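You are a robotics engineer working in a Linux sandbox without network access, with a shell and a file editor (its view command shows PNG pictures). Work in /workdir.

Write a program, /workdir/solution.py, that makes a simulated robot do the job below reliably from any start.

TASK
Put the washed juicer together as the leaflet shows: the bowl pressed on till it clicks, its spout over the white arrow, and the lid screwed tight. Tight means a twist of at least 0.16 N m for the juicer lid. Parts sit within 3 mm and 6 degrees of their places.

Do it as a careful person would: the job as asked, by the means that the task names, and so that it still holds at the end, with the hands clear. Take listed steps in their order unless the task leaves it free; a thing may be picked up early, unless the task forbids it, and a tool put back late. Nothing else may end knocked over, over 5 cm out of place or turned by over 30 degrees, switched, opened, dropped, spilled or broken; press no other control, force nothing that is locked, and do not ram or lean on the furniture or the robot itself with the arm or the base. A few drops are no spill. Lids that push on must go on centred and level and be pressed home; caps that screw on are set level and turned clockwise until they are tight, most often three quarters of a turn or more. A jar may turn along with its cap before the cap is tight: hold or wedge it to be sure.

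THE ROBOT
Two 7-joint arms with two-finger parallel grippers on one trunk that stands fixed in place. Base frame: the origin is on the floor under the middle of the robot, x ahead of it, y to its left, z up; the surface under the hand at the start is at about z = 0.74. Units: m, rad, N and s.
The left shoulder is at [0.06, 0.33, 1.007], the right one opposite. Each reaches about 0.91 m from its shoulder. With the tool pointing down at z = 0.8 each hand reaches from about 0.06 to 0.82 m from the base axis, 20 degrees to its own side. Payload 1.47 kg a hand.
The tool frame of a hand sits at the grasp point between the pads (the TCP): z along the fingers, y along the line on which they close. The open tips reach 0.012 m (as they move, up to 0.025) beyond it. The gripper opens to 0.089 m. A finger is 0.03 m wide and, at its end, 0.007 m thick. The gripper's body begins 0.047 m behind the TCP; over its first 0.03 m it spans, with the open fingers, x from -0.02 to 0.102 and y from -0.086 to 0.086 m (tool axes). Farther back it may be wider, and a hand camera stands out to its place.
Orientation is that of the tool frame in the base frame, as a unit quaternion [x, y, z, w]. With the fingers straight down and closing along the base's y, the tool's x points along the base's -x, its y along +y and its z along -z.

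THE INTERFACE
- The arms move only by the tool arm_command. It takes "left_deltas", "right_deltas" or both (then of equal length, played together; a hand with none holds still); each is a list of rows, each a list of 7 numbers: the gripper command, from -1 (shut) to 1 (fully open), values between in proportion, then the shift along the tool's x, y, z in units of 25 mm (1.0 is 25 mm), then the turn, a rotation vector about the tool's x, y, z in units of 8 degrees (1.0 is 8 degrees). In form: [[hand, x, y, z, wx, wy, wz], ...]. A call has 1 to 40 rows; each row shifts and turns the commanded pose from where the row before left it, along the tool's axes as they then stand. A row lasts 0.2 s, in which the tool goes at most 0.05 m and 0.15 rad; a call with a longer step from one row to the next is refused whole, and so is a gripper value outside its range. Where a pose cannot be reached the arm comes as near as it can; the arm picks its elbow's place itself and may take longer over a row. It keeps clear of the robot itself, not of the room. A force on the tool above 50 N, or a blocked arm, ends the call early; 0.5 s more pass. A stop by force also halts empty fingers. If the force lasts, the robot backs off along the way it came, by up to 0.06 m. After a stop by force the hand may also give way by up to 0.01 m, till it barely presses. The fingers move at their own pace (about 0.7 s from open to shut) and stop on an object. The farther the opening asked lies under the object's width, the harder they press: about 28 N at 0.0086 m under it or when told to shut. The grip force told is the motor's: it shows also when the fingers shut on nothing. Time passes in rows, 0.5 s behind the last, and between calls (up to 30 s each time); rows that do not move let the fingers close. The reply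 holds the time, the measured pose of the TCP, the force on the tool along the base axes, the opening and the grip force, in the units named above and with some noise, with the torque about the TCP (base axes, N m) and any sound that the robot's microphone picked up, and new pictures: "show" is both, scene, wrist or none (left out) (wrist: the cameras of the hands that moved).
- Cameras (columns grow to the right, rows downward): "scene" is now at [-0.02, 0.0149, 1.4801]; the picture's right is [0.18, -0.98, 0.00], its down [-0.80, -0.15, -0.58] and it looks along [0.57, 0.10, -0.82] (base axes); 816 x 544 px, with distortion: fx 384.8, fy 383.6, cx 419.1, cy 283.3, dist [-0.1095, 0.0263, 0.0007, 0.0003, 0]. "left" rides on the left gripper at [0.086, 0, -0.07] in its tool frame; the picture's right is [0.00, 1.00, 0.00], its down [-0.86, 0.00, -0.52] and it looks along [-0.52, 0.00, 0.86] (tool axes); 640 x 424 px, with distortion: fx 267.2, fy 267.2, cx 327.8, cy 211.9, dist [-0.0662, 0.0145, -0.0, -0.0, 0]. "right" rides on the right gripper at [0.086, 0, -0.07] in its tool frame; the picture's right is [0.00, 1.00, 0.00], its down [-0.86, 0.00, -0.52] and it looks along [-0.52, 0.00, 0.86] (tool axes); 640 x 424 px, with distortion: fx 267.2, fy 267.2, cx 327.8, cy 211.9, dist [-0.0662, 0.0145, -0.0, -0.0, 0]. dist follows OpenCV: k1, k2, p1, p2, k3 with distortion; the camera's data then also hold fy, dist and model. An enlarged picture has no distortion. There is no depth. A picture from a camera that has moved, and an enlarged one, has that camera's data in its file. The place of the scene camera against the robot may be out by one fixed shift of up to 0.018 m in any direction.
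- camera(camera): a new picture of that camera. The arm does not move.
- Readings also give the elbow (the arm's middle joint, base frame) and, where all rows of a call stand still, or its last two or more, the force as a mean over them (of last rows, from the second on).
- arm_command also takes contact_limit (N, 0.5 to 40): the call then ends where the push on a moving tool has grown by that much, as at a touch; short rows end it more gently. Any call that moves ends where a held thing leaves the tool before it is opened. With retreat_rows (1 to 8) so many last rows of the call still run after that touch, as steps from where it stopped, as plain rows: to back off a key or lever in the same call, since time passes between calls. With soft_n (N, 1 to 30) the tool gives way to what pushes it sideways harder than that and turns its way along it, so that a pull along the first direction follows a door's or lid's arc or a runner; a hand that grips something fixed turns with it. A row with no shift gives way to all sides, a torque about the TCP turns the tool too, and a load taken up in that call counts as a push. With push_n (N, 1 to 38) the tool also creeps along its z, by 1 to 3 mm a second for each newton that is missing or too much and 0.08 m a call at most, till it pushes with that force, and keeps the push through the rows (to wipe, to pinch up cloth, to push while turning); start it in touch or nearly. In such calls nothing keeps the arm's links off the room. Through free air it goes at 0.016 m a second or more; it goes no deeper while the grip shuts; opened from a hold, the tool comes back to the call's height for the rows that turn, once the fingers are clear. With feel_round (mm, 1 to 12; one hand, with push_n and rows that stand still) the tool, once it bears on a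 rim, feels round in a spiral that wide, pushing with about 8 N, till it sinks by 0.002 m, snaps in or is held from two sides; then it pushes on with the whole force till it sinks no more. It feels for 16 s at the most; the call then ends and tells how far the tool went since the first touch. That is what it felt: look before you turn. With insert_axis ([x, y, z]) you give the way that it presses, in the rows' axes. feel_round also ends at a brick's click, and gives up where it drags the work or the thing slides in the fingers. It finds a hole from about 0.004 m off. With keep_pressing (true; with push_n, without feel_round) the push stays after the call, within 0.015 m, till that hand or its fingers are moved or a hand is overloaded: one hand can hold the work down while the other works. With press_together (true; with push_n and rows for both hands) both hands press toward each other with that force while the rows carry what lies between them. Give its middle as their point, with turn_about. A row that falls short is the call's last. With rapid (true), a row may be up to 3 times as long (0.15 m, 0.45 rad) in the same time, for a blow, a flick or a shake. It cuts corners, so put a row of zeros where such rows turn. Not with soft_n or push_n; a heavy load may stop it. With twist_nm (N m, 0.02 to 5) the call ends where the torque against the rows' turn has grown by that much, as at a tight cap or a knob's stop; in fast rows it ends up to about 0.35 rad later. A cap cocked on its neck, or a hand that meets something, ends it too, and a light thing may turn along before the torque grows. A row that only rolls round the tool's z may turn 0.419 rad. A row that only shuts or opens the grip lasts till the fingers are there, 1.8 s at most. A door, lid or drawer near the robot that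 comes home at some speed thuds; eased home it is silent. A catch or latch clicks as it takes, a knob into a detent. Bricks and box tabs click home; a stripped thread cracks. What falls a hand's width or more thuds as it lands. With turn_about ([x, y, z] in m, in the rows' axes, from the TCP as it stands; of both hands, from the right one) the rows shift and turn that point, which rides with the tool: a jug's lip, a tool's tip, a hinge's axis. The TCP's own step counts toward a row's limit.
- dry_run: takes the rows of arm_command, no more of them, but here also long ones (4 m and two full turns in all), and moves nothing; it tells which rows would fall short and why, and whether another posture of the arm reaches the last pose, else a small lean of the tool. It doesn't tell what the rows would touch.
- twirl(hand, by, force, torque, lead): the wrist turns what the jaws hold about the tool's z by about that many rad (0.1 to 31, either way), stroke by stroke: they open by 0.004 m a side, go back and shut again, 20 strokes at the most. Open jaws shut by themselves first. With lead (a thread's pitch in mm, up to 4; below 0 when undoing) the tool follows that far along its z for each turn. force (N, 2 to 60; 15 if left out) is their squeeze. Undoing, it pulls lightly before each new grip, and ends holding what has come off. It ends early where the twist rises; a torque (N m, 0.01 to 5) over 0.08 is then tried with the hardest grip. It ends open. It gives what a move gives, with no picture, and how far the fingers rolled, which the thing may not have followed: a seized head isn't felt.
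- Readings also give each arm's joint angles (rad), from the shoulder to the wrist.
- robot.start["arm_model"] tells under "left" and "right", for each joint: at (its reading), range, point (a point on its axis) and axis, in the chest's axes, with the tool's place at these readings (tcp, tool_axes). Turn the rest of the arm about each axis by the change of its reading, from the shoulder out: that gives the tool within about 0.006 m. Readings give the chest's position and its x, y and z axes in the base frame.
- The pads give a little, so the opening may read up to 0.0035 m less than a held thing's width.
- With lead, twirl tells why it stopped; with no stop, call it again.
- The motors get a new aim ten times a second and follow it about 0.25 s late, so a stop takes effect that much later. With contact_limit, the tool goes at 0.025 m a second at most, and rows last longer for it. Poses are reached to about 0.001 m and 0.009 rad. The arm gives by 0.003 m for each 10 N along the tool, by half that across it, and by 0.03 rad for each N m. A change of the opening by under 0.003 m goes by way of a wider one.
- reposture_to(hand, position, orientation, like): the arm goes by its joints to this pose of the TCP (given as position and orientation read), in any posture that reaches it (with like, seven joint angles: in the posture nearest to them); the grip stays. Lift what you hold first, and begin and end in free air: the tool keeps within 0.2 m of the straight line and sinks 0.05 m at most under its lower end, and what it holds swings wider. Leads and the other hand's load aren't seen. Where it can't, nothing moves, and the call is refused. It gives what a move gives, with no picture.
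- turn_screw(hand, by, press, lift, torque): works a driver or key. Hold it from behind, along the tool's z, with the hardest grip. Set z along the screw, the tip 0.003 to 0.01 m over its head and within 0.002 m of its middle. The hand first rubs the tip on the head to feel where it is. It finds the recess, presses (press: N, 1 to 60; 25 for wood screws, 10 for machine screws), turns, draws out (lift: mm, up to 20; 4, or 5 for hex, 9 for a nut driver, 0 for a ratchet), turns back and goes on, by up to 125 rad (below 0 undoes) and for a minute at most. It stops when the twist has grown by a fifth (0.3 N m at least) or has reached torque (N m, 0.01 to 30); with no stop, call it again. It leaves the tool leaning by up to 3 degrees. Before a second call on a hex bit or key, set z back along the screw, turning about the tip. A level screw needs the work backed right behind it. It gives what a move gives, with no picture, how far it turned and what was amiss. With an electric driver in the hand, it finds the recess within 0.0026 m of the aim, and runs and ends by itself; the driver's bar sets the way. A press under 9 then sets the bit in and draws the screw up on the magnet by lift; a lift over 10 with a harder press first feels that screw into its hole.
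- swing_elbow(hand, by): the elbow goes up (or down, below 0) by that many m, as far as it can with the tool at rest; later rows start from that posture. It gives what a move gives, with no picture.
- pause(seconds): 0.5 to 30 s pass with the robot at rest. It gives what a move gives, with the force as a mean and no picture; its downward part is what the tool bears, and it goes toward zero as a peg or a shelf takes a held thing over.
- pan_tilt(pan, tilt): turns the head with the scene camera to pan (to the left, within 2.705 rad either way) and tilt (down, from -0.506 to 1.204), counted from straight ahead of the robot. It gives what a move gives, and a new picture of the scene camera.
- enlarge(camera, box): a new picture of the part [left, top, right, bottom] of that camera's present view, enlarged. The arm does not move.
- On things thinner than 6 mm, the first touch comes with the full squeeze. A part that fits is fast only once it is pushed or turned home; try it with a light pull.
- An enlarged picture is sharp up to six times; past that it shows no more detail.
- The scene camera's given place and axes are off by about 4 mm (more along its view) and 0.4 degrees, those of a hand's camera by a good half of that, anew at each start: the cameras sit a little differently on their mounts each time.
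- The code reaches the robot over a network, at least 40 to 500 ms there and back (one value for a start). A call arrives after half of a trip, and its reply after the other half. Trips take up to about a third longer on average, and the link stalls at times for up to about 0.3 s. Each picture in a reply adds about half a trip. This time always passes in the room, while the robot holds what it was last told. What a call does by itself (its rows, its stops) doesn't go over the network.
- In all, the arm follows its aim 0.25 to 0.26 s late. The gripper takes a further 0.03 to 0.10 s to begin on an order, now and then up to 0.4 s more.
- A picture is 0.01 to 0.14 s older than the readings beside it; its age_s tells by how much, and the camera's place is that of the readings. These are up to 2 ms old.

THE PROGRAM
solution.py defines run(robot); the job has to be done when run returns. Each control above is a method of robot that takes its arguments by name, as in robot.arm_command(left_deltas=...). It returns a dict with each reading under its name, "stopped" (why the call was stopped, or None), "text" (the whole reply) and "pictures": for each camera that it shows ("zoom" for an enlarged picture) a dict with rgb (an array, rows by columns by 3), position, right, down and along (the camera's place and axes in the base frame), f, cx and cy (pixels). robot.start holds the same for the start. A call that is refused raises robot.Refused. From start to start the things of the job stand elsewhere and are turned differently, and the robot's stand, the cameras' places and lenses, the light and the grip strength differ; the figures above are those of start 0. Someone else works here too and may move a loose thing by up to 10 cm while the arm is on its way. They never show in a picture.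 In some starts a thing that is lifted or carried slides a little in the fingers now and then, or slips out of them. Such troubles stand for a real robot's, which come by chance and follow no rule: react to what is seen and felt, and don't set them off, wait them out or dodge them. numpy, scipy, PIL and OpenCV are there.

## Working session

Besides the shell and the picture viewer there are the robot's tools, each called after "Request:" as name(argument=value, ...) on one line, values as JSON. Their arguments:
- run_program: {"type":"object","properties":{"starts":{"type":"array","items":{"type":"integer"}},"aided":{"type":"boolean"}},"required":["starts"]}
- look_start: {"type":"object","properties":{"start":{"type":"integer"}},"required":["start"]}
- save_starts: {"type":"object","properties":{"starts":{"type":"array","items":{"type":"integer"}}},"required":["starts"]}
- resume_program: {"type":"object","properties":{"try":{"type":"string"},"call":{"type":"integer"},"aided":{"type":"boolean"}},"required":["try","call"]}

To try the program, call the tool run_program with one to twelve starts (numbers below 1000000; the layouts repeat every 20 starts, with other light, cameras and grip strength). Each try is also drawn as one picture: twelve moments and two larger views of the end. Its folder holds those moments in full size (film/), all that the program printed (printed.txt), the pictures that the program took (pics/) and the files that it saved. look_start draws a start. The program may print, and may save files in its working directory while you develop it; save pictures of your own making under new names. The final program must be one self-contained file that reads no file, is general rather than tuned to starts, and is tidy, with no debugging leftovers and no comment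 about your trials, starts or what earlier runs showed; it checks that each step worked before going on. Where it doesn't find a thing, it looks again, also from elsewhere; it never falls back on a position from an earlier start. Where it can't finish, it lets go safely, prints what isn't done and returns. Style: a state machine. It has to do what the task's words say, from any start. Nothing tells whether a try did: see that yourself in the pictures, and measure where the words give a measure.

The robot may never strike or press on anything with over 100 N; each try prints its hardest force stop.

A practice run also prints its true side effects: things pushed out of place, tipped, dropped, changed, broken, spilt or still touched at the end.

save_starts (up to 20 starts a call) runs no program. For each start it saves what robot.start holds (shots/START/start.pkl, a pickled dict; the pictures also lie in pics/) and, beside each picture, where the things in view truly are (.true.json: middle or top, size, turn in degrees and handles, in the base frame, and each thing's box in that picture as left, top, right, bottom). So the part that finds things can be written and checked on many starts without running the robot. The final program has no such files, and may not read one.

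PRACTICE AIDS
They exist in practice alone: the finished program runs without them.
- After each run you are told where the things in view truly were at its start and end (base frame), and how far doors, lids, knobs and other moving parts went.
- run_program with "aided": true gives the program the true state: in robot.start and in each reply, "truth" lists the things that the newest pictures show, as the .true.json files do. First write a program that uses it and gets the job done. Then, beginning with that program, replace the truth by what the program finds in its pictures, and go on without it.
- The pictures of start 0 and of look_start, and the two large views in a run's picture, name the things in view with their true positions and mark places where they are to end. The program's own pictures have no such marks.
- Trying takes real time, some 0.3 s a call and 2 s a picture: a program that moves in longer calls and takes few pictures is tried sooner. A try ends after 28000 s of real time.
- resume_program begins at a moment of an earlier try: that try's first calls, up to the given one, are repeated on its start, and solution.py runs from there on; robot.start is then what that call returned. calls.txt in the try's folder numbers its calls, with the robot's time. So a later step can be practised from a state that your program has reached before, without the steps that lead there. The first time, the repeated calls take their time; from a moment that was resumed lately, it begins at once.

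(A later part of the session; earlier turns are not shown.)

```bash
cd /workdir && sed -n 1,560p solution.py
```

```text
"""Puts the juicer together: bowl, sieve, auger, lid and pusher go onto the motor in the leaflet's order.

Every part is a body of revolution whose outline is fitted to the pictures. A planner picks the hand, the grasp and
the way; the state machine Assembly fetches each part, lines it up by sight, seats it by touch and checks the result.
Poses are 4 x 4 matrices in the base frame: T is a tool's, X a part's, with its origin in the middle of its foot.
"""
import math
import re
from dataclasses import dataclass

import cv2
import numpy as np
from scipy.spatial import ConvexHull
from scipy.spatial.transform import Rotation

TABLE = 0.74
UP = np.array([0.0, 0.0, 1.0])
DOWN = np.diag([-1.0, 1.0, -1.0])
MM, DEG = 0.001, math.pi / 180
PAD = 15 * MM                   # from the TCP along the fingers to the middle of the shut pads


# ---------------------------------------------------------------- geometry

def wrap(angle):
    return (angle + math.pi) % (2 * math.pi) - math.pi


def unit(v):
    return v / (np.linalg.norm(v, axis=-1, keepdims=True) + 1e-12)


def turn(vector):
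    return cv2.Rodrigues(np.asarray(vector, float))[0]


def turn_vector(R):
    return Rotation.from_matrix(R).as_rotvec()


def rz(angle):
    return turn(angle * UP)


def level(angle):
    """The horizontal unit vector of this azimuth."""
    return np.array([math.cos(angle), math.sin(angle), 0.0])


def azimuth(v):
    return math.atan2(v[1], v[0])


def pose(position=(0, 0, 0), R=np.eye(3)):
    T = np.eye(4)
    T[:3, :3], T[:3, 3] = R, position
    return T


def moved(T, shift):
    return pose(T[:3, 3] + shift, T[:3, :3])


def turned(T, vector, about):
    R = turn(vector)
    return pose(about + R @ (T[:3, 3] - about), R @ T[:3, :3])


def inverse(T):
    return pose(-T[:3, :3].T @ T[:3, 3], T[:3, :3].T)


def place(T, points):
    """The points as the pose T carries them, or as each of an array of poses does."""
    return np.asarray(points) @ np.swapaxes(T[..., :3, :3], -1, -2) + (T[:3, 3] if T.ndim == 2 else T[..., None, :3, 3])


def heading(T):
    """How far the y axis is turned about the vertical."""
    return np.arctan2(-T[..., 0, 1], T[..., 1, 1])


def tilt(X):
    return math.acos(np.clip(X[2, 2], -1, 1))


def righting(X):
    """The shortest turn that stands the z axis of X upright."""
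    return unit(np.cross(X[:3, 2], UP)) * tilt(X)


def apart(A, B):
    return float(np.linalg.norm(A[:3, 3] - B[:3, 3]))


def swung_onto(A, B):
    """The pose on the axis of B that is least turned from A."""
    square = np.cross(A[:3, 2], B[:3, 2])
    angle = math.atan2(np.linalg.norm(square), A[:3, 2] @ B[:3, 2])
    return pose(B[:3, 3], turn(unit(square) * angle) @ A[:3, :3]) if angle < 3 else B


def displacement(shape, A, B):
    """How far the foot or the top of a body lies apart between two poses."""
    ends = np.outer([0, shape.height], UP)
    return float(np.linalg.norm(place(A, ends) - place(B, ends), axis=1).max())


# ---------------------------------------------------------------- shapes

class Shape:
    """A body of revolution. Each loop lists (r, z) corners in mm, anticlockwise, with one colour letter a face."""

    CELL = 0.5 * MM

    def __init__(self, *loops):
        self.loops = loops
        corners = [np.array(c, float) * MM for c, _ in loops]
        self.start = np.vstack(corners)
        self.end = np.vstack([np.roll(c, -1, 0) for c in corners])
        self.colour = np.array([letter for _, letters in loops for letter in letters])
        first = np.cumsum([0] + [len(c) for c in corners])
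        self.before = np.concatenate([np.roll(np.arange(a, b), 1) for a, b in zip(first, first[1:])])
        along = unit(self.end - self.start)
        self.normal = along[:, ::-1] * [1, -1]
        self.bend = np.arctan2(-(along * self.normal[self.before]).sum(1), (along * along[self.before]).sum(1))
        self.radius, self.height = self.start.max(0)
        opaque, whole = np.zeros((2, 640, 200), np.uint8)
        for c, (_, letters) in zip(corners, loops):
            for image in (whole,) if CLEAR in letters else (whole, opaque):
                cv2.fillPoly(image, [np.round(c / self.CELL).astype(np.int32)], 1)
        self.solid = cv2.erode(opaque, np.ones((3, 3), np.uint8))
        self.outside = cv2.distanceTransform(1 - whole, cv2.DIST_L2, 5) * self.CELL
        self.hull = self.start[ConvexHull(self.start).vertices]
        self.cage = np.array([r * level(a) + z * UP for r, z in self.hull for a in np.arange(0, 360, 15) * DEG])
        self.middle = self.height / 2 * UP

    def rest_tilts(self):
        """The tilts at which the body can lie on a table, upright first."""
        sides = np.roll(self.hull, -1, 0) - self.hull
        tilts = [math.atan2(dz, dr) for dr, dz in sides if dz > 0 and math.hypot(dr, dz) > 20 * MM]
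        return [0.0] + tilts + [math.pi] * bool(self.hull[self.hull[:, 1] == self.height, 0].max() > 15 * MM)

    def resting(self, spot, lean=0.0, toward=0.0):
        """Its pose on the table, the middle over the spot and the axis tilted toward that azimuth."""
        R = rz(toward) @ turn([0, lean, 0])
        return pose([*(spot[:2] - R[:2] @ self.middle), TABLE - (self.cage @ R[2]).min()], R)

    def distance(self, points):
        """How far points, given in the body's frame, lie outside it."""
        cells = np.stack([np.hypot(points[..., 0], points[..., 1]), points[..., 2]], -1) / self.CELL
        near = np.clip(np.round(cells), 0, np.array(self.outside.shape[::-1]) - 1).astype(int)
        beyond = (cells - near) * self.CELL
        over, under = beyond.max(-1).clip(0), beyond.min(-1).clip(None, 0)
        return np.hypot(self.outside[near[..., 1], near[..., 0]] + over, under)

    def carrying(self, other, height):
        """This body with another one on its axis, the other's foot at that height."""
        return Shape(*self.loops, *[([(r, z + height / MM) for r, z in c], letters) for c, letters in other.loops])

    def hidden(self, points, eye):
        """Which of the points the body hides from the eye; both are given in its frame."""
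        if not len(points):
            return np.zeros(0, bool)
        reach = np.arange(2 * MM, 0.11, 1.2 * MM, dtype=np.float32)[:, None, None]
        rays = points.astype(np.float32) + reach * unit(eye - points).astype(np.float32)
        r, z = np.hypot(rays[..., 0], rays[..., 1]) / self.CELL, rays[..., 2] / self.CELL
        return cv2.remap(self.solid, r, z, cv2.INTER_NEAREST).any(0)

    def seen_from(self, eye, spacing):
        """Contour points with their tangents, and surface points with colours and areas, as seen from the eye."""
        far, side = math.hypot(eye[0], eye[1]), azimuth(eye)

        def facing(face, phi):
            n, corner = self.normal[face], self.start[face]
            return n[:, 0] * (far * np.cos(phi) - corner[:, 0]) + n[:, 1] * (eye[2] - corner[:, 1])

        def spun(rz_, phi):
            return np.c_[rz_[:, 0] * np.cos(phi + side), rz_[:, 0] * np.sin(phi + side), rz_[:, 1]]

        def spread(counts):
            counts = np.ceil(counts).astype(int)
            face = np.repeat(np.arange(len(counts)), counts)
            return face, (np.arange(len(face)) - np.repeat(np.cumsum(counts) - counts, counts) + 0.5) / counts[face]

        face, t = spread(2 * math.pi * self.start[:, 0] / spacing)
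        phi, other = 2 * math.pi * t, self.before[face]
        a, b = facing(face, phi) > 0, facing(other, phi) > 0
        crease = (abs(self.bend[face]) > 35 * DEG) | (self.colour[face] != self.colour[other])
        keep = ((a != b) & (self.bend[face] > 0)) | (crease & (a | b))
        keep &= (self.colour[face] != UNSEEN) | (self.colour[other] != UNSEEN)
        points = [spun(self.start[face], phi)[keep]]
        tangents = [spun(np.tile([1.0, 0.0], (len(phi), 1)), phi + math.pi / 2)[keep]]

        span = self.end - self.start
        length = np.linalg.norm(span, axis=1)
        outer = (self.normal[:, 0] > 0.05) & (self.colour != UNSEEN)
        slope = self.normal[:, 1] / np.where(outer, self.normal[:, 0], 1)
        graze = (self.start[:, 0] - slope * (eye[2] - self.start[:, 1])) / (far + 1e-9)
        face, t = spread(length / spacing * (outer & (abs(graze) < 1)))
        for sign in (-1, 1):
            phi = sign * np.arccos(graze[face])
            points.append(spun(self.start[face] + t[:, None] * span[face], phi))
            tangents.append(spun(unit(span[face]), phi))
        points, tangents = np.vstack(points), np.vstack(tangents)
        shown = ~self.hidden(points, eye)

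        area = length * math.pi * (self.start[:, 0] + self.end[:, 0]) * (self.colour != UNSEEN)
        face, t = spread(area / (1.5 * spacing) ** 2)
        phi = np.arange(len(face)) * 2.39996
        skin = spun(self.start[face] + t[:, None] * span[face], phi)
        weight = np.maximum(facing(face, phi), 0) / np.linalg.norm(eye - skin, axis=1)
        front = np.flatnonzero(weight > 0.1)
        front = front[~self.hidden(skin[front], eye)]
        return points[shown], tangents[shown], skin[front], self.colour[face[front]], weight[front]


RED, ORANGE, GREY, BLACK, WHITE, CLEAR, UNSEEN = 'rogkwc-'

MOTOR = Shape(([(0, 0), (61.5, 0), (62.7, 5), (61.4, 30), (58, 62), (55.4, 78), (52.3, 85), (24, 85), (23.6, 91),
                (22, 93), (6, 93), (5.7, 124), (0, 125)], '-rrrrrrkkkgg-'))
BOWL = Shape(([(48, 0), (52.5, 5.5), (53, 64), (50, 64), (49.5, 13), (24, 13)], '-cc-c-'),
             ([(9, 13), (13, 13), (13, 18.5), (9, 18.5)], '-kk-'))
SIEVE = Shape(([(14, 0), (30.3, 0), (32.4, 7.3), (44.6, 45.7), (45.2, 50), (49, 50), (49, 63), (45.5, 63), (41, 45.7),
                (28.9, 7.4), (28.2, 3.2), (13.8, 3)], 'oogooooogooo'))
AUGER = Shape(([(0, 0), (19.5, 0), (22.7, 5), (28, 30), (26.5, 34), (19, 43), (8, 47), (8, 64), (6, 66), (0, 66)],
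               'kkkkkkkkk-'))
LID = Shape(([(55, 0), (57.8, 0), (57.7, 23.4), (54.2, 27.5), (26, 30.5), (22.4, 34.5), (22.5, 85), (20.5, 85),
              (20, 22), (55, 18)], 'rrrrrrrrrr'))
PUSHER = Shape(([(0, 0), (16, 0), (17.8, 2), (18, 50), (24, 50), (24, 63), (21, 66), (0, 66)], 'wwwwwww-'))
BOWL_SEAT = 0.085

# ---------------------------------------------------------------- pictures

def ramp(values, none, full):
    return np.clip((values - none) / (full - none), 0, 1)


def blurred(image, sigma):
    return cv2.GaussianBlur(image, (0, 0), sigma)


def lookup(image, uv):
    if not uv.size:
        return np.zeros(uv.shape[:-1] + image.shape[2:])
    flat = np.asarray(uv, np.float32).reshape(-1, uv.shape[-2], 2)
    return cv2.remap(image, flat, None, cv2.INTER_LINEAR).reshape(uv.shape[:-1] + image.shape[2:])


def camera_pose(picture):
    return pose(picture['position'], np.array([picture[k] for k in ('right', 'down', 'along')]).T)


class View:
    """A picture with its camera, and the maps of colours and of edge directions that are made from it."""

    def __init__(self, picture, correction=np.eye(4), covers=()):
        self.given = camera_pose(picture)
        self.T = self.given @ correction
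        self.focal = np.array([picture['f'], picture.get('fy', picture['f'])])
        self.centre = np.array([picture['cx'], picture['cy']])
        self.distortion = picture.get('dist', [0] * 5)
        rgb = blurred(picture['rgb'].astype(np.float32), 0.8)
        self.size = np.array(rgb.shape[1::-1])
        self.open = np.zeros(rgb.shape[:2], np.float32)
        self.open[3:-3, 3:-3] = 1
        for corners in covers:
            outline = cv2.convexHull(self.project(corners).astype(np.float32))
            cv2.fillConvexPoly(self.open, np.round(outline).astype(np.int32), 0)
        self.map_colours(rgb)
        self.map_edges(rgb)

    def map_colours(self, rgb):
        """Colours are judged against the green table, which shows the light's strength and cast."""
        r, g, b = np.moveaxis(np.log(rgb + 10), 2, 0)
        light, green, warm = (r + g + b) / 3, g - (r + b) / 2, (r - b) / 2
        table = green > 0.7 * np.percentile(green, 90)
        table &= light >= np.percentile(light[table], 40)
        self.light, warm, green = (light - np.median(light[table]), warm - np.median(warm[table]),
                                   green - np.median(green[table]))
        grey = ramp(green, -0.025, -0.06) * ramp(green, -0.32, -0.24) * ramp(abs(warm), 0.24, 0.14)
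        self.colours = {
            RED: ramp(green, -0.25, -0.4) * ramp(warm, 0.15, 0.3),
            ORANGE: ramp(warm, 0.15, 0.3) * ramp(green, -0.42, -0.3) * ramp(green, 0.16, 0.08),
            BLACK: ramp(self.light, -0.4, -0.8) * ramp(green, 0.02, -0.03) * ramp(warm, 0.3, 0.2),
            WHITE: ramp(self.light, -0.5, -0.1) * grey,
            CLEAR: ramp(self.light, -0.8, -0.5) * grey,
            GREY: ramp(green, 0.03, -0.03) * ramp(green, -0.4, -0.3)}
        self.table = ramp(green, -0.07, -0.04) * ramp(abs(warm), 0.2, 0.15)

    def map_edges(self, rgb):
        """Each pixel holds (cos, sin) of twice the edge's direction; faint and strong edges count alike."""
        mix = np.array([[0.33, 0.33, 0.33], [-1.25, 2.5, -1.25], [0.6, 0, -0.6]], np.float32)
        channels = rgb @ mix.T
        gx, gy = (cv2.Sobel(channels, cv2.CV_32F, *d, scale=1 / 8) for d in ((1, 0), (0, 1)))
        tensor = np.dstack([(gx * gx - gy * gy).sum(2), 2 * (gx * gy).sum(2)])
        strongest = cv2.dilate(np.linalg.norm(tensor, axis=2), np.ones((5, 5), np.uint8))
        faint = (0.012 * blurred(channels[..., 0], 3) + 1.0) ** 2
        self.edges = {0: tensor * (self.open / (strongest + faint))[..., None]}

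    def edge_map(self, width):
        """The edge map widened to about that many pixels."""
        sigma = min((0, 1.5, 3, 6), key=lambda s: abs(s + 1 - width))
        if sigma not in self.edges:
            self.edges[sigma] = blurred(self.edges[0], sigma) * math.hypot(1, sigma) ** 0.75
        return self.edges[sigma]

    def project(self, points, T=None):
        local = place(inverse(self.T if T is None else T), points)
        xy = np.clip(local[..., :2] / np.maximum(local[..., 2:], 1e-3), -3, 3)
        x, y = xy[..., 0], xy[..., 1]
        k1, k2, p1, p2, k3 = self.distortion
        r2 = x * x + y * y
        k = 1 + r2 * (k1 + r2 * (k2 + r2 * k3))
        return self.centre + self.focal * np.stack([x * k + 2 * p1 * x * y + p2 * (r2 + 2 * x * x),
                                                    y * k + 2 * p2 * x * y + p1 * (r2 + 2 * y * y)], -1)


# ---------------------------------------------------------------- fitting shapes to pictures

@dataclass
class Match:
    X: np.ndarray
    edges: float = 0.0
    colour: float = 0.0

    @property
    def score(self):
        return self.edges + 0.5 * self.colour


class Outline:
    """A shape at a pose as one view shows it, and how that moves in the picture under small twists."""

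    def __init__(self, view, shape, X, others=(), spacing=None):
        self.view = view
        eye = view.T[:3, 3]
        self.pivot = place(X, shape.middle)
        spacing = spacing or (shape.radius + shape.height) / 40
        points, tangents, skin, colour, weight = shape.seen_from(place(inverse(X), eye), spacing)
        points, tangents, skin = place(X, points), tangents @ X[:3, :3].T, place(X, skin)

        def in_sight(P):
            free = lookup(view.open, view.project(P)[None])[0] > 0.5
            for other, Y in others:
                free &= ~other.hidden(place(inverse(Y), P), place(inverse(Y), eye))
            return free

        keep, front = in_sight(points), in_sight(skin)
        self.share = keep.sum() / max(len(keep), 1)
        self.points, self.skin, self.colour, self.weight = points[keep], skin[front], colour[front], weight[front]
        self.uv = view.project(self.points)
        self.normal = unit(view.project(self.points + 1e-4 * tangents[keep]) - self.uv)[:, ::-1] * [1, -1]
        self.twice = np.c_[self.normal[:, 0] ** 2 - self.normal[:, 1] ** 2, 2 * self.normal.prod(1)]
        self.usable = keep.sum() >= 12 and front.sum() >= 3

    def flow(self, points, twists):
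        """Picture motion of the points for each twist (shift, turn about the pivot): twists x points x 2."""
        motion = twists[:, None, :3] + np.cross(twists[:, None, 3:], points - self.pivot)
        return (self.view.project(points + 0.01 * motion) - self.view.project(points)) / 0.01

    def agreement(self, twists, amounts, width):
        """Edge and colour agreement, each up to 1, for each row of amounts of the twists."""
        def spots(points):
            return self.view.project(points) + np.tensordot(amounts, self.flow(points, twists), 1)
        edges = (lookup(self.view.edge_map(width), spots(self.points)) * self.twice).sum(2)
        uv, colour = spots(self.skin), 0
        for letter in set(self.colour):
            these = self.colour == letter
            colour = colour + lookup(self.view.colours[letter], uv[:, these]) @ self.weight[these]
        return np.clip(edges, 0, 1).mean(1), colour / self.weight.sum()

    def pull(self, twists, width):
        """Weighted equations that draw each contour point along its normal to the edge nearby."""
        steps = np.linspace(-2.5, 2.5, 21)[:, None] * width
        found = (lookup(self.view.edges[0], self.uv + steps[..., None] * self.normal) * self.twice).sum(2)
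        votes = np.maximum(found, 0) ** 3 * np.exp(-0.5 * (steps / width) ** 2)
        total = votes.sum(0) * width / 4
        weight = np.sqrt(total / (total + 0.2))
        offset = (votes * steps).sum(0) / (votes.sum(0) + 1e-9)
        return (self.flow(self.points, twists) * self.normal).sum(2).T * weight[:, None], offset * weight

    def twisted(self, X, twist):
        return moved(turned(X, twist[3:], self.pivot), twist[:3])


def freedoms(shift=(0, 0, 0), turns=(0, 0, 0), axes=np.eye(3)):
    """Twists of one standard deviation along and about the given axes."""
    rows = [np.r_[s * a, 0, 0, 0] for s, a in zip(shift, axes.T) if s]
    return np.array(rows + [np.r_[0, 0, 0, t * a] for t, a in zip(turns, axes.T) if t])


def fit(view, shape, X, twists, others=(), rounds=3, polish=True):
    """The pose near X that suits the picture best: a shrinking random search, then least squares on the edges."""
    random = np.random.default_rng(0)
    total, spread = np.zeros(len(twists)), np.eye(len(twists))
    for _ in range(rounds):
        outline = Outline(view, shape, X, others, (shape.radius + shape.height) / 20)
        if not outline.usable:
            return Match(X)
        motion = np.tensordot(spread, outline.flow(outline.points, twists), 1)
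        width = 0.25 * np.linalg.norm((motion * outline.normal).sum(2), axis=0).mean()
        amounts = random.standard_normal((200 * len(twists), len(twists))) @ spread
        amounts[0] = 0
        edges, colour = outline.agreement(twists, amounts, width)
        best = amounts[np.argsort(-edges - 0.5 * colour + 0.004 * ((total + amounts) ** 2).sum(1))[:12]]
        total, X = total + best[0], outline.twisted(X, best[0] @ twists)
        scatter = (best - best[0]).T @ (best - best[0]) / len(best)
        spread = np.linalg.cholesky(0.7 * scatter + 0.04 * spread.T @ spread).T
    for width in (2.5, 2, 1.5, 1.5) if polish else ():
        outline = Outline(view, shape, X, others)
        if not outline.usable:
            return Match(X)
        A, b = outline.pull(twists, width)
        step = np.linalg.solve(A.T @ A + 8 * np.eye(len(twists)), A.T @ b - 8 * total)
        total, X = total + step, outline.twisted(X, step @ twists)
    return judged(view, shape, X, others, 1 if polish else 3)


def judged(view, shape, X, others=(), width=1):
    outline = Outline(view, shape, X, others)
    if not outline.usable:
        return Match(X)
    edges, colour = outline.agreement(np.zeros((1, 6)), np.zeros((1, 1)), width)
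    trust = min(1, outline.share / 0.4)
    return Match(X, float(edges[0]) * trust, float(colour[0]) * trust)


def gripper_covers(T, width):
    """Convex corner sets that hold the fingers, their links and the palm of a hand at T."""
    def slab(z, x, inner, outer):
        return [(sx * x, y, z) for sx in (-1, 1) for y in (inner, outer)]
    half, tip = width / 2, tip_reach(width)
    finger = slab(tip, 0.014, half - 0.0005, half + 0.007) + slab(tip - 0.044, 0.016, half - 0.0005, half + 0.013)
    link = slab(tip - 0.042, 0.015, half + 0.002, half + 0.019) + slab(-0.062, 0.018, half / 2, 0.036 + 0.7 * half)
    palm = slab(-0.052, 0.028, -0.075, 0.075) + slab(-0.075, 0.045, -0.075, 0.075)
    return [place(T, np.array(c) * [1, side, 1]) for c in (finger, link) for side in (-1, 1)] + [place(T, palm)]


def tip_reach(width):
    """How far the finger tips lie beyond the TCP at this opening."""
    return float(np.interp(width, (0.02, 0.048, 0.07, 0.089), (0.025, 0.023, 0.018, 0.012)))


# ---------------------------------------------------------------- finding things

PLAN_CELL = 4 * MM
PLAN = np.stack(np.meshgrid(np.arange(0.2, 1.1, PLAN_CELL), np.arange(-0.7, 0.7, PLAN_CELL), [TABLE],
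                            indexing='ij'), -1)[:, :, 0]


def overhead(view, image, height=0.0):
    """The image as it falls on the plan of the table, or on a plane that high above it."""
    return lookup(np.float32(image), view.project(PLAN + height * UP))


def uncovered(view, things):
    """A mask of the pixels that show neither the hand nor one of the things."""
    free = view.open.copy()
    for shape, X in things:
        outline = cv2.convexHull(view.project(place(X, shape.cage)).astype(np.float32))
        cv2.fillConvexPoly(free, np.round(outline).astype(np.int32), 0)
    return free


def blobs(view, shape, colour, others, area, count=7):
    """Places in the area where a patch of that colour and of the shape's size stands out."""
    seen = overhead(view, view.colours[colour] * uncovered(view, others), shape.height / 2)
    size = shape.radius / PLAN_CELL
    strength = blurred(seen, 0.6 * size) - blurred(seen, 1.5 * size)
    peaks = (strength >= cv2.dilate(strength, np.ones((7, 7), np.uint8))) & (strength > 0.02) & area
    return PLAN[peaks][np.argsort(-strength[peaks])[:count]]


def best_of(matches):
    return max(matches, key=lambda match: match.score, default=Match(np.eye(4)))


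def find_standing(view, shape, spots, others):
    twists = freedoms((12 * MM, 12 * MM, 2 * MM))
    return best_of(fit(view, shape, shape.resting(spot), twists, others) for spot in spots)


def find_fallen(view, shape, spots, others):
    twists = freedoms((10 * MM, 10 * MM, 0), (0, 0, 15 * DEG))
    guesses = [shape.resting(spot, lean, toward) for spot in spots for lean in shape.rest_tilts()[1:]
               for toward in np.arange(0, 360, 360 if lean == math.pi else 30) * DEG]
    rough = sorted((fit(view, shape, X, twists, others, 2, False) for X in guesses), key=lambda m: -m.score)
    return best_of(follow_up(view, shape, match.X, others, 3 * MM) for match in rough[:6])


def find_on_top(view, shape, stack, motor, seat):
    """Looks for a thing that has come to lie in or on the stack."""
    guesses = [pose(motor[:3, 3] + height * UP) for height in (seat, seat + 8 * MM, seat + 18 * MM)]
    for lean in (20, 45, 70, 95):
        for toward in np.arange(0, 360, 45) * DEG:
            X = shape.resting(motor[:3, 3], lean * DEG, toward)
            while stack.distance(place(inverse(motor) @ X, shape.cage)).min() < MM or X[2, 3] < TABLE + seat:
                X = moved(X, 4 * MM * UP)
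            guesses.append(X)
    others = [(stack, motor)]
    rough = sorted((fit(view, shape, X, tumbling(X, 8 * MM, 6 * MM, 9 * DEG), others, 3, False) for X in guesses),
                   key=lambda m: -m.score)
    return best_of(follow_up(view, shape, X, others, 3 * MM) for X in guesses[:3] + [m.X for m in rough[:5]])


def tumbling(X, sideways, upward, lean):
    return np.vstack([freedoms((sideways, sideways, upward)), freedoms(turns=(lean, lean, 0), axes=X[:3, :3])])


def follow_up(view, shape, X, others, doubt):
    """Fits a thing that should be within about that far of X."""
    if tilt(X) < 3 * DEG and X[2, 3] < TABLE + 8 * MM:
        X = pose([*X[:2, 3], TABLE], turn(righting(X)) @ X[:3, :3])
        return fit(view, shape, X, freedoms((doubt, doubt, 0.5 * MM)), others)
    return fit(view, shape, X, tumbling(X, doubt, 2 * MM, 4 * DEG), others)


def follow_in_hand(view, shape, X, T, by_wall, doubt=1.0):
    """Fits a thing that the hand at T holds. It can slide between the pads and turn about them; held by its wall,
    it can sag as well."""
    give, sag, gain = (1.2 * MM, 3 * DEG, 1.0) if by_wall else (0.4 * MM, 2 * DEG, 1.1)
    twists = doubt * freedoms((2 * MM, give, 2 * MM), (sag, 3 * DEG, 0), T[:3, :3])
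    twists[:, :3] += np.cross(twists[:, 3:], place(X, shape.middle) - place(T, PAD * UP))
    before, after = judged(view, shape, X), fit(view, shape, X, twists)
    return after if after.edges > gain * before.edges else before


def on_motor(*corners):
    """Points on the motor's side, from (sideways, height) in mm."""
    return np.array([np.interp(z, (30, 62, 78), (61.4, 58, 55.4)) * level(y / 58) + z * UP for y, z in corners]) * MM


def tube(*rings):
    """Points round a bent tube, from rings of (x, z, radius) in mm and the dip of its course in degrees."""
    circle = np.array([(0, math.cos(a), math.sin(a)) for a in np.arange(0, 360, 30) * DEG])
    return np.vstack([(x, 0, z) + r * circle @ turn([0, dip * DEG, 0]).T for x, z, r, dip in rings]) * MM


ARROW = [on_motor((0, 77), (-11, 61), (11, 61)), on_motor((-4, 61), (4, 61), (4, 50), (-4, 50))]
NOZZLES = [tube((52, 23.5, 8, 0), (77, 21.5, 8, 7), (91, 11, 8, 44)),
           np.array([(x, y, z) for x in (-9, 9) for y in (53.5, 75) for z in (18, 34.5)]) * MM]


def turn_to_marks(view, image, X, marks, angles, others=(), belief=1.0):
    """The turn of X about its axis that lays the convex marks on patches that stand out in the image,
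    and the share of their outlines that is seen there. Belief weighs the angles beforehand."""
    scores, spins, free = np.zeros(len(angles)), np.array([rz(angle).T for angle in angles]), uncovered(view, others)
    for mark in marks:
        outlines = []
        for corners in view.project(place(X, mark @ spins)).astype(np.float32):
            corners = cv2.convexHull(corners)[:, 0] @ [1, 1j]
            corners = np.r_[corners, corners[0]]
            along = np.r_[0, np.cumsum(abs(np.diff(corners)))]
            outlines.append(np.interp(np.arange(48) / 48 * along[-1], along, corners))
        outlines = np.array(outlines)
        uv = np.dstack([outlines.real, outlines.imag])
        out = 2 * unit(np.roll(uv, -1, 1) - np.roll(uv, 1, 1))[..., ::-1] * [1, -1]
        contrast = np.clip(lookup(image, uv - out) - lookup(image, uv + out), -0.5, 1)
        scores += (contrast * lookup(free, uv - out) * lookup(free, uv + out)).mean(1) / len(marks)
```

```bash
cd /workdir && sed -n 560,1060p solution.py
```

```text
        scores += (contrast * lookup(free, uv - out) * lookup(free, uv + out)).mean(1) / len(marks)
    best = np.argmax(scores * belief)
    offsets = wrap(angles - angles[best])
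    weights = np.maximum(scores - 0.6 * scores[best], 0) * (abs(offsets) < 6 * DEG)
    return angles[best] + offsets @ weights / (weights.sum() + 1e-9), float(scores[best])


def arrow_turn(view, X):
    toward = azimuth(place(inverse(X), view.T[:3, 3]))
    return turn_to_marks(view, 1.5 * view.colours[WHITE], X, ARROW, toward + np.arange(-70, 70, 0.5) * DEG)


def spout_turn(view, X, others=(), doubt=math.inf):
    """How far the bowl's spout is turned from the x axis of X, where it should be within about that doubt."""
    angles = np.arange(-180, 180) * DEG
    angles = angles[abs(angles) < 2 * doubt]
    return turn_to_marks(view, -4 * view.light, X, NOZZLES, angles, others, np.exp(-0.5 * (angles / doubt) ** 2))


def calibrate(views, X):
    """From one hand camera's views of the motor: its true mount, the motor's pose, and the worst view's score."""
    matches = [fit(view, MOTOR, X, freedoms((12 * MM, 12 * MM, 3 * MM)), rounds=4) for view in views]
    spread = np.array([2.5 * MM] * 3 + [0.003] * 3 + [0.05] * 2 + [0.2 * MM])
    guess = np.zeros(9)
    for width in (None, None, 2, 1.5, 1.5, 1.2):
        normal, right = np.diag(spread ** -2), -guess * spread ** -2
        correction, motor = pose(guess[:3], turn(guess[3:6])), moved(X, guess[6:])
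        for view, match in zip(views, matches):
            view.T = view.given @ correction
            outline = Outline(view, MOTOR, motor)
            if width and outline.usable:
                A, b = outline.pull(np.eye(6) * MM, width)
                A, b = A / MM / 3, b / 3
            else:
                A = np.eye(3, 6) / (0.5 * MM)
                b = A[:, :3] @ (place(view.T @ inverse(view.given) @ match.X, MOTOR.middle) - outline.pivot)
            shift, spin = A[:, :3], A[:, 3:] + np.cross(outline.pivot - view.T[:3, 3], A[:, :3])
            J = np.c_[-shift @ view.T[:3, :3], -spin @ view.T[:3, :3], shift]
            normal, right = normal + J.T @ J, right + J.T @ b
        guess = guess + np.linalg.solve(normal, right)
    return correction, motor, min(judged(view, MOTOR, motor).edges for view in views)


# ---------------------------------------------------------------- the arms

ROW_SHIFT, ROW_TURN = 25 * MM, 8 * DEG


class Trouble(Exception):
    """A step did not work as it should."""


class Arm:
    """One arm with its hand and camera: what it can reach, and the moves that the states ask of it."""

    REACH, ROLL = 0.6487, 2.7
    HOME = [-0.78, -0.2, 0.0, 2.0, 0.0, 1.36, 0.0]

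    def __init__(self, robot, side, sounds):
        sign = 1 if side == 'left' else -1
        self.robot, self.side, self.sounds = robot, side, sounds
        self.shoulder = np.array([0.06, sign * 0.33, 1.007])
        self.rest = pose((0.36, sign * 0.62, 1.06), rz(math.pi + sign * 0.77) @ DOWN)
        self.command, self.holding, self.parked, self.correction = 1.0, None, False, None
        self.note(robot.start)
        self.mount = inverse(self.T) @ camera_pose(robot.start['pictures'][side])

    def note(self, reply):
        self.T = pose(reply[f'{self.side}_position'], Rotation.from_quat(reply[f'{self.side}_orientation']).as_matrix())
        self.aim, self.width = self.T, reply[f'{self.side}_grip_width']
        self.force, self.torque = (np.array(reply[f'{self.side}_{name}']) for name in ('force', 'wrist_torque'))
        for line in reply['text'].splitlines():
            if line.startswith('heard'):
                self.sounds += re.findall('snap|pop', line)

    # The next four methods take one pose or an array of poses.

    def wrist(self, T):
        z = T[..., :3, 2]
        flange = T[..., :3, 3] - 0.247 * z
        inward = self.shoulder - flange
        return flange + 0.076 * unit(inward - (inward * z).sum(-1, keepdims=True) * z)

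    def spare(self, T):
        """How much reach is left."""
        return self.REACH - np.linalg.norm(self.wrist(T) - self.shoulder, axis=-1)

    def bearing(self, T):
        out = T[..., :3, 3] - 0.247 * T[..., :3, 2] - self.shoulder
        return np.arctan2(out[..., 1], out[..., 0])

    def roll(self, T):
        """How far the last joint is turned from its middle."""
        return wrap(heading(T) - self.bearing(T) - math.pi)

    def within_reach(self, T):
        for _ in range(20):
            if self.spare(T) > 5.5 * MM:
                break
            T = moved(T, (self.spare(T) - 6 * MM) * level(self.bearing(T)))
        return T

    def route(self, A, B, height):
        """Poses from A up to that height, across and down to B, turning the way round that the last joint allows."""
        height = max(height, min(A[2, 3], B[2, 3]))
        corners = [A, *(moved(T, max(0, height - T[2, 3]) * UP) for T in (A, B)), B]
        path = []
        for U, V in zip(corners, corners[1:]):
            shift, swing = V[:3, 3] - U[:3, 3], self.roll(V) + self.bearing(V) - self.roll(U) - self.bearing(U)
            first, last = (rz(-heading(T)) @ T[:3, :3] for T in (U, V))
            lean = turn_vector(last @ first.T)
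            steps = math.ceil(max(np.linalg.norm(shift) / 0.03, (abs(swing) + np.linalg.norm(lean)) / 0.14) - 1e-6)
            path += [self.within_reach(pose(U[:3, 3] + t * shift, rz(heading(U) + t * swing) @ turn(t * lean) @ first))
                     for t in np.linspace(0, 1, steps + 1)[1:]]
        return path or [B]

    def rows_along(self, path, stride, swing):
        rows = []
        for A, B in zip([self.aim, *path], path):
            step = inverse(A) @ B
            shift, spin = step[:3, 3], turn_vector(step[:3, :3])
            count = max(1, math.ceil(max(np.linalg.norm(shift) / stride, np.linalg.norm(spin) / swing)))
            shift, spin = shift / count, spin / count
            rows += [[*turn(-spin * i) @ shift / ROW_SHIFT, *spin / ROW_TURN] for i in range(count)]
        return rows

    def deltas(self, rows):
        return {f'{self.side}_deltas': [[self.command, *map(float, row)] for row in rows]}

    def can_follow(self, path):
        every = math.ceil(len(path) / 39)
        rows = self.rows_along(path[::-every][::-1], math.inf, math.inf)
        try:
            return 'fall short' not in self.robot.dry_run(**self.deltas(rows))['text']
        except self.robot.Refused:
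            return False

    def play(self, rows, **options):
        """Plays the rows. Returns whether the touch or twist asked for in the options ended them."""
        self.parked = False
        for first in range(0, len(rows), 40):
            reply = self.robot.arm_command(**self.deltas(rows[first:first + 40]), **options)
            self.note(reply)
            stopped = reply['stopped'] or ''
            if self.holding and ('left the tool' in stopped or self.width < 0.4 * self.holding):
                self.holding = None
                raise Trouble('the part slipped out of the fingers')
            if stopped and 'asked' not in stopped and 'feel_round' not in options:
                raise Trouble(stopped)
            if stopped:
                return True
        return False

    def travel(self, path, stride, swing, **options):
        """Plays the path. Rows count from the commanded pose, round which the measured one scatters."""
        stopped = self.play(self.rows_along(path, stride, swing), **options)
        if not stopped and apart(self.T, path[-1]) < 2.5 * MM:
            self.aim = moved(self.T, 0.7 * (path[-1] - self.T)[:3, 3])
        return stopped

    def follow(self, path, stride=0.045):
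        self.travel(path, stride, 0.145)
        if apart(self.T, path[-1]) > 0.02 or self.T[:3, 0] @ path[-1][:3, 0] < math.cos(8 * DEG):
            raise Trouble('the arm fell short')

    def feel(self, T, force):
        """Goes slowly to the pose; returns whether something touched was in the way."""
        return self.travel([T], 4 * MM, 0.04, contact_limit=force)

    def twist(self, angle, step, about, still=0, **options):
        """Turns about the vertical through that point. A soft tool finds a centre close by on its own."""
        axis, count = self.T[2, :3], max(1, math.ceil(abs(angle) / step))
        centre = place(inverse(self.T), [*about[:2], self.T[2, 3]])
        if 'soft_n' not in options or np.linalg.norm(centre) > 3 * MM:
            options['turn_about'] = centre.tolist()
        if 'push_n' in options:
            options['insert_axis'] = (-axis).tolist()
        return self.play([[0, 0, 0, *axis * angle / count / ROW_TURN]] * count + [[0] * 6] * still, **options)

    def press(self, force, rows, **options):
        self.play([[0] * 6] * rows, push_n=force, insert_axis=(-self.T[2, :3]).tolist(), **options)

    def room_to_turn(self, sign, about, roll):
        """How far it can turn that way about the vertical through the point, the last joint staying within roll."""
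        for angle in np.arange(0, 2 * math.pi, 2 * DEG):
            T = turned(self.T, sign * (angle + 2 * DEG) * UP, about)
            if self.spare(T) < 3 * MM or sign * self.roll(T) > roll:
                return angle
        return 0.0

    def set_opening(self, width):
        """The fingers go to this opening during the next rows."""
        self.command = float(np.clip(width / 0.0445 - 1, -1, 1))

    def move_fingers(self, width, **options):
        self.holding = None
        self.set_opening(width)
        self.play([[0] * 6] * (3 if options else 1), **options)

    def park(self):
        if self.parked:
            return
        if self.T[2, 3] < 1.0 or self.T[0, 3] > 0.45 or tilt(self.T) < 175 * DEG:
            self.travel(self.route(self.T, self.rest, self.rest[2, 3]), 0.045, 0.145)
        self.note(self.robot.reposture_to(hand=self.side, position=self.rest[:3, 3].tolist(), like=self.HOME,
                                          orientation=Rotation.from_matrix(self.rest[:3, :3]).as_quat().tolist()))
        self.parked = True

    def look(self):
        picture = self.robot.camera(camera=self.side)['pictures'][self.side]
        self.T = camera_pose(picture) @ inverse(self.mount)
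        correction = np.eye(4) if self.correction is None else self.correction
        return View(picture, correction, gripper_covers(self.T, self.width))

    def spheres(self, T, width):
        """Centres and radii of spheres that hold the hand and the forearm, for an array of poses."""
        half, tip = width / 2, tip_reach(width)
        hand = [(0.086, 0, -0.07, 0.028), (0.06, 0, -0.105, 0.018), (0, 0, -0.15, 0.045), (0, 0, -0.19, 0.05),
                (0, 0, -0.24, 0.055)]
        for s in (-1, 1):
            hand += [(0, s * y, z, r) for y, z, r in (
                (0.025, -0.075, 0.03), (0.015, -0.11, 0.04), (0.05 + half / 2, -0.07, 0.016),
                (half + 0.026, -0.045, 0.018), (half + 0.014, -0.02, 0.017))]
            hand += [(x, s * (half + out), z, r) for x in (-0.01, 0.01)
                     for out, z, r in ((0.004, tip - 0.005, 0.005), (0.007, tip - 0.022, 0.008))]
        hand, wrist = np.array(hand), self.wrist(T)[..., None, :]
        forearm = wrist + np.arange(0, 0.4, 0.12)[:, None] * (self.shoulder + 0.1 * UP - wrist)
        return np.concatenate([place(T, hand[:, :3]), forearm], -2), np.r_[hand[:, 3], [0.06] * forearm.shape[-2]]


# ---------------------------------------------------------------- the parts, and plans to move them

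@dataclass(frozen=True)
class Grip:
    """A way to hold a part: across its axis, or by its wall at that radius. The tips reach down to lowest."""
    lowest: float
    width: float
    opening: float
    leans: tuple
    radius: float = 0.0

    def poses(self):
        """Each lean of the tool against the part's axis, with the tool's pose in the part's frame."""
        for lean in sorted({sign * degrees * DEG for degrees in self.leans for sign in (-1, 1)}):
            R = turn([0, lean, 0]) @ DOWN
            height = self.lowest + 9 * MM * max(math.cos(lean), 0) + 15 * MM * abs(math.sin(lean))
            for y in sorted({-self.radius, self.radius}):
                yield lean, pose(np.array([0, y, height]) - PAD * R[:, 2], R)


@dataclass(eq=False)
class Part:
    name: str
    shape: Shape
    colour: str
    edges: float                # the share of its outline that a clear picture shows
    seat: float = 0.0           # its foot's height over the table once it is in place
    slack: float = 0.0          # how much higher it may stand before it is pressed or turned home
    steepest: float = 0.0       # the largest lean of the tool with which it can be put in
    rocks: float = 0.0          # the tilt from which it safely rocks back upright
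    grips: tuple = ()           # the first one serves to put it in
    X: np.ndarray = None
    tried: tuple = ()           # the tool's poses in the grasps tried so far
    missed_at: tuple = ()       # places where it seemed to be, but a hand did not see it

    def shown(self, match, share=0.6):
        return match.edges > share * self.edges and match.colour > 0.15


def juicer_parts():
    """The loose parts in the leaflet's order."""
    steep = (45, 60, 75, 90)
    return [
        Part('bowl', BOWL, CLEAR, 0.35, BOWL_SEAT, 8 * MM, 20 * DEG, 30 * DEG,
             (Grip(0.043, 0.005, 0.034, (0, 10, 20), 0.051), Grip(0.049, 0.005, 0.034, (30, *steep), 0.051))),
        Part('sieve', SIEVE, ORANGE, 0.55, 0.099, 3 * MM, 15 * DEG, 20 * DEG,
             (Grip(0.053, 0.007, 0.03, (0, 8, 15), 0.046), Grip(0.05, 0.007, 0.03, (25, 35, 45, 55, 70), 0.046),
              Grip(0.0, 0.068, 0.089, (105, 120, 135, 150)))),
        Part('auger', AUGER, BLACK, 0.4, 0.1045, 24 * MM, 30 * DEG, 15 * DEG,
             (Grip(0.049, 0.016, 0.045, (0, 10, 20, 30, *steep)), Grip(0.016, 0.054, 0.08, (60, 75, 90, 105)))),
        Part('lid', LID, RED, 0.55, 0.14, 8.5 * MM, 20 * DEG, 30 * DEG,
             (Grip(0.046, 0.045, 0.072, (0, 7, 14, 20, 30, *steep)),)),
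        Part('pusher', PUSHER, WHITE, 0.5, 0.1745, 8 * MM, 30 * DEG, 8 * DEG,
             (Grip(0.051, 0.048, 0.074, (0, 10, 20, 30, *steep)), Grip(0.015, 0.036, 0.07, (90, 105, 120, 135, 150))))]


@dataclass
class Plan:
    cost: float
    arm: Arm
    grip: Grip
    grasp: np.ndarray           # the tool's pose in the part's frame
    goal: np.ndarray            # the part's pose at the end
    seating: bool


SPINS = np.array([pose(R=rz(angle)) for angle in np.arange(0, 360, 15) * DEG])
NOZZLE = Shape(([(0, 0), (12, 0), (12, 42), (0, 42)], 'kkk-'))
NOZZLE_POSES = [pose((0.052, 0, 0.019), turn([0, 90 * DEG, 0])), pose((0, 0.036, 0.026), turn([-90 * DEG, 0, 0]))]


class Table:
    """What a view from the head shows of the table: the leaflet that stands on it, clutter, and free places."""

    def __init__(self, view, motor, things, earlier):
        def cleaned(cells):
            return cv2.morphologyEx(np.uint8(cells), cv2.MORPH_OPEN, np.ones((3, 3), np.uint8)) > 0

        def distance_from(cells):
            return cv2.distanceTransform(np.uint8(~cells), cv2.DIST_L2, 5) * PLAN_CELL

        x, light = PLAN[..., 0], overhead(view, view.light)
        green, shown = overhead(view, view.table) > 0.5, overhead(view, view.open) > 0.5
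        bare = cleaned(green & (light > -0.7))
        hidden = distance_from(shown & (overhead(view, uncovered(view, things)) < 0.5)) < 0.01
        aside = abs(PLAN[0, :, 1] - motor[1, 3])
        foot = float(np.percentile((x * bare).max(0)[aside < 0.12], 60)) - 6 * MM
        self.leaflet = max(foot, earlier.leaflet if earlier else motor[0, 3] + 2 * MOTOR.radius)
        if earlier:
            self.edge, self.front = earlier.edge, earlier.front
        else:
            self.front = min(X[0, 3] for _, X in things)
            brightening = np.median((np.roll(light, -2, 0) - light)[:, aside < 0.25], axis=1)
            self.edge = float(x[np.argmax(brightening * (x[:, 0] < self.front)), 0])
        self.clutter = distance_from(cleaned((distance_from(~shown) > 0.01) & ~hidden & ~green & (x > self.front)))
        self.free = distance_from(~(bare | hidden) | (x > self.leaflet)) * (x > self.front)

    def gap(self, centres, radii, things):
        """The least distance of the spheres from the things and from the leaflet, which leans back."""
        x, z = centres[..., 0], centres[..., 2] - TABLE
        gap = np.maximum(0.93 * (self.leaflet + 0.4 * z - x), z - 0.27)
        return np.minimum((gap - radii).min(-1), gap_to(centres, radii, things))

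    def clutter_gap(self, centres, radii):
        cells = np.round((centres - PLAN[0, 0])[..., :2] / PLAN_CELL).astype(int)
        cells = np.clip(cells, 0, np.array(PLAN.shape[:2]) - 1)
        above = np.maximum(centres[..., 2] - TABLE - 0.045, 0)
        return (np.hypot(self.clutter[cells[..., 0], cells[..., 1]], above) - radii).min(-1)

    def places(self, radius, near, things):
        """Well spread places for a thing of that radius that are clear of the others, the nearest first."""
        chosen, free = [], PLAN[self.free > radius + 0.012]
        free = free[gap_to(free[:, None] + np.outer([0.01, 0.04], UP), radius, things) > 0.02]
        for spot in free[np.argsort(np.linalg.norm(free - near, axis=1))]:
            if len(chosen) < 14 and all(np.linalg.norm(spot - other) > 0.05 for other in chosen):
                chosen.append(spot)
        return chosen


def gap_to(centres, radii, things):
    gaps = [(shape.distance(place(inverse(X), centres)) - radii).min(-1) for shape, X in things]
    return np.min(gaps + [np.ones(centres.shape[:-2])], 0)


def backed(T, back, up=0.0):
    """The poses drawn back along the tool and raised."""
    T = T.copy()
    T[..., :3, 3] += up * UP - back * T[..., :3, 2]
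    return T


class Planner:
    """Chooses the hand and the grasp for one part, and where to take it."""

    def __init__(self, table, part, things, stack):
        self.table, self.part, self.things, self.stack = table, part, things, stack
        self.top = max(place(X, shape.cage)[:, 2].max() for shape, X in things + stack)

    def strain(self, arm, T, width, rise, keep_off, close_by):
        """What speaks against each of the poses T: infinite where the hand can't go there and rise from there."""
        centres, radii = arm.spheres(T, width)
        spare, roll = np.minimum(arm.spare(T), arm.spare(backed(T, 0, rise))), abs(arm.roll(T))
        gap, lean = self.table.gap(centres, radii, keep_off), np.arccos(np.clip(-T[..., 2, 2], -1, 1))
        inward = (T[..., :2, 2] * unit(arm.shoulder[:2] - T[..., :2, 3])).sum(-1).clip(0)
        lowest, clutter = (centres[..., 2] - radii).min(-1), self.table.clutter_gap(centres, radii)
        possible = ((spare > 6 * MM) & (roll < arm.ROLL) & (lean < 1.4) & (abs(T[..., 2, 1]) < 0.35)
                    & (gap > 3 * MM) & (gap_to(centres, radii, close_by) > MM) & (lowest > TABLE + 1.5 * MM))
        cost = (30 * (0.04 - spare).clip(0) + 60 * (0.03 - gap).clip(0) + 40 * (0.015 - clutter).clip(0)
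                + 0.1 * roll + (roll - 2.2).clip(0) + 0.7 * lean + lean ** 4 + 3 * inward ** 2)
        return np.where(possible, cost, np.inf)

    def picks(self, arms):
        """For each hand and grip: the grasps all round the part, and their costs."""
        part, own = self.part, [(self.part.shape, self.part.X)]
        spins = pose(R=rz(azimuth(part.X[2, :3]))) @ SPINS
        aloft = place(part.X, part.shape.cage)[:, 2].min() > TABLE + 0.04
        keep_off, close_by = (self.things, own + self.stack) if aloft else (self.things + self.stack, own)
        for arm in arms:
            for grip in part.grips:
                for lean, G in grip.poses():
                    T = part.X @ spins @ G
                    cost = np.maximum(self.strain(arm, T, grip.opening, 0.03, keep_off, close_by),
                                      self.strain(arm, backed(T, 0.035), grip.opening, 0, keep_off, close_by))
                    for other in part.tried:
                        cost += 3 * ((T[:, :3, 2] @ other[:3, 2] > 0.9) & (T[:, :3, 0] @ other[:3, 0] > 0.9)
                                     & (np.linalg.norm(T[:, :3, 3] - other[:3, 3], axis=1) < 0.03))
                    if np.isfinite(cost).any():
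                        yield arm, grip, lean, G, spins, cost

    def to_seat(self, arms, seat):
        rise = self.stack[0][0].height - self.part.seat + 0.015
        for arm, grip, lean, G, spins, pick in self.picks(arms):
            if grip is self.part.grips[0] and abs(lean) < self.part.steepest + DEG:
                put = self.strain(arm, seat @ spins @ G, grip.width + 0.014, rise, self.things, [])
                i, j = [np.argmin(pick + put)] * 2 if self.part.shape is BOWL else (np.argmin(pick), np.argmin(put))
                cost = pick[i] + put[j] + 10 * abs(lean) * (self.part.shape is LID)
                yield Plan(cost, arm, grip, spins[i] @ G, seat @ spins[j] @ inverse(spins[i]), True)

    def to_table(self, arms):
        spots = self.spots()
        for arm, grip, _, G, spins, pick in self.picks(arms):
            for plan in self.set_downs(arm, grip, spins[np.argmin(pick)] @ G, spots):
                plan.cost += pick.min()
                yield plan

    def spots(self):
        radius = self.part.shape.radius + 0.035 * (self.part.shape is BOWL)
        return self.table.places(radius, self.part.X[:3, 3], self.things + self.stack)

    def set_downs(self, arm, grip, grasp, spots):
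        """Ways to leave the held part on the table: upright if that can be, else ready to be stood up next."""
        shape, (_, motor) = self.part.shape, self.stack[0]
        square = pose(R=rz(-heading(grasp)))
        sign = 1 if (square @ grasp)[0, 2] > 0 else -1
        tilts = [(0, 0), (self.part.rocks, 1.5)]
        tilts += [(t, 10 + 3 * t) for t in shape.rest_tilts()[1:] if t < tilt(self.part.X) + 10 * DEG]
        handy = np.array([motor[0, 3] - 0.2, (motor[1, 3] + arm.shoulder[1]) / 2])
        for angle, cost in tilts if spots else ():
            at = np.array([pose(spot * [1, 1, 0]) for spot in spots])[:, None]
            goals = (at @ SPINS @ shape.resting(np.zeros(3), sign * angle) @ square).reshape(-1, 4, 4)
            xy = goals[:, :2, 3]
            points_away = (goals[:, :2, 2] * unit(xy - arm.shoulder[:2])).sum(1) * (angle > self.part.rocks)
            costs = (self.strain(arm, goals @ grasp, grip.opening, 0.04, self.things + self.stack, []) + 2 * points_away
                     + 4 * np.linalg.norm(xy - handy, axis=1) + 2 * np.linalg.norm(xy - self.part.X[:2, 3], axis=1))
            yield Plan(cost + costs.min(), arm, grip, grasp, goals[np.argmin(costs)], False)

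    def free_path(self, arm, A, B, width):
        """A way for the empty hand that keeps off everything, or None."""
        things = self.things + self.stack + [(self.part.shape, self.part.X)] * (self.part.X is not None)
        ends = self.table.gap(*arm.spheres(np.array([A, B]), width), things).min()
        for height in (TABLE + 0.15, self.top + 0.06, self.top + 0.1):
            path = arm.route(A, B, height)
            if self.table.gap(*arm.spheres(np.array(path), width), things).min() > min(0.02, ends - 3 * MM):
                return path
        return None

    def carry_path(self, arm, A, B, grasp, width):
        """A way over everything for the hand with the part, or None. Under an overhang it first draws aside."""
        load = place(inverse(grasp), self.part.shape.cage)
        hang = max((T[2, 3] - place(T, load)[:, 2].min()) for T in (A, B))

        def gaps(poses):
            poses, things = np.array(poses), self.things + self.stack
            return np.minimum(self.table.gap(*arm.spheres(poses, width), things),
                              self.table.gap(place(poses, load), 0, things))

        away = unit((place(A, load).mean(0) - self.stack[0][1][:3, 3]) * [1, 1, 0])
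        for first in (A, moved(A, 0.01 * UP + 0.045 * away)):
            for clear in (0.015, 0.04):
                path = [first] + arm.route(first, B, self.top + clear + hang)
                if gaps(path).min() > min(5 * MM, gaps([A, B]).min() - 3 * MM):
                    return path
        return None

    def workable(self, plan):
        """Whether the ways to the part and on to its goal are free, and the arm can follow them."""
        arm, pick, put = plan.arm, self.part.X @ plan.grasp, plan.goal @ plan.grasp
        there = self.free_path(arm, arm.T, hover(arm, pick), plan.grip.opening)
        onward = self.carry_path(arm, pick, self.above_goal(plan), plan.grasp, plan.grip.width)
        return bool(there and onward) and arm.can_follow(there + [backed(pick, 0.04), pick] + onward + [put])

    def above_goal(self, plan):
        rise = self.stack[0][0].height - self.part.seat + 0.015 if plan.seating else 0.03
        return backed(plan.goal @ plan.grasp, 0, rise)


def hover(arm, pick):
    return arm.within_reach(backed(pick, 0.04, 0.06))


def cheapest(plans, count):
    return sorted((plan for plan in plans if math.isfinite(plan.cost)), key=lambda plan: plan.cost)[:count]


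# ---------------------------------------------------------------- the state machine

class Assembly:
    """Each state is a method that returns the next state; any Trouble leads to recover."""

    HEAD_TILT = 0.9
    WORKSPACE = np.array([(x, y, TABLE + z) for x in (0.33, 0.9) for y in (-0.4, 0.45) for z in (0, 0.06)])
    MAX_ROUNDS = 10
    TIGHT = 0.28

    def __init__(self, robot):
        self.robot = robot
        self.sounds = []
        self.arms = [Arm(robot, side, self.sounds) for side in ('left', 'right')]
        self.todo = juicer_parts()
        self.base = Part('motor', MOTOR, RED, 0.55)
```

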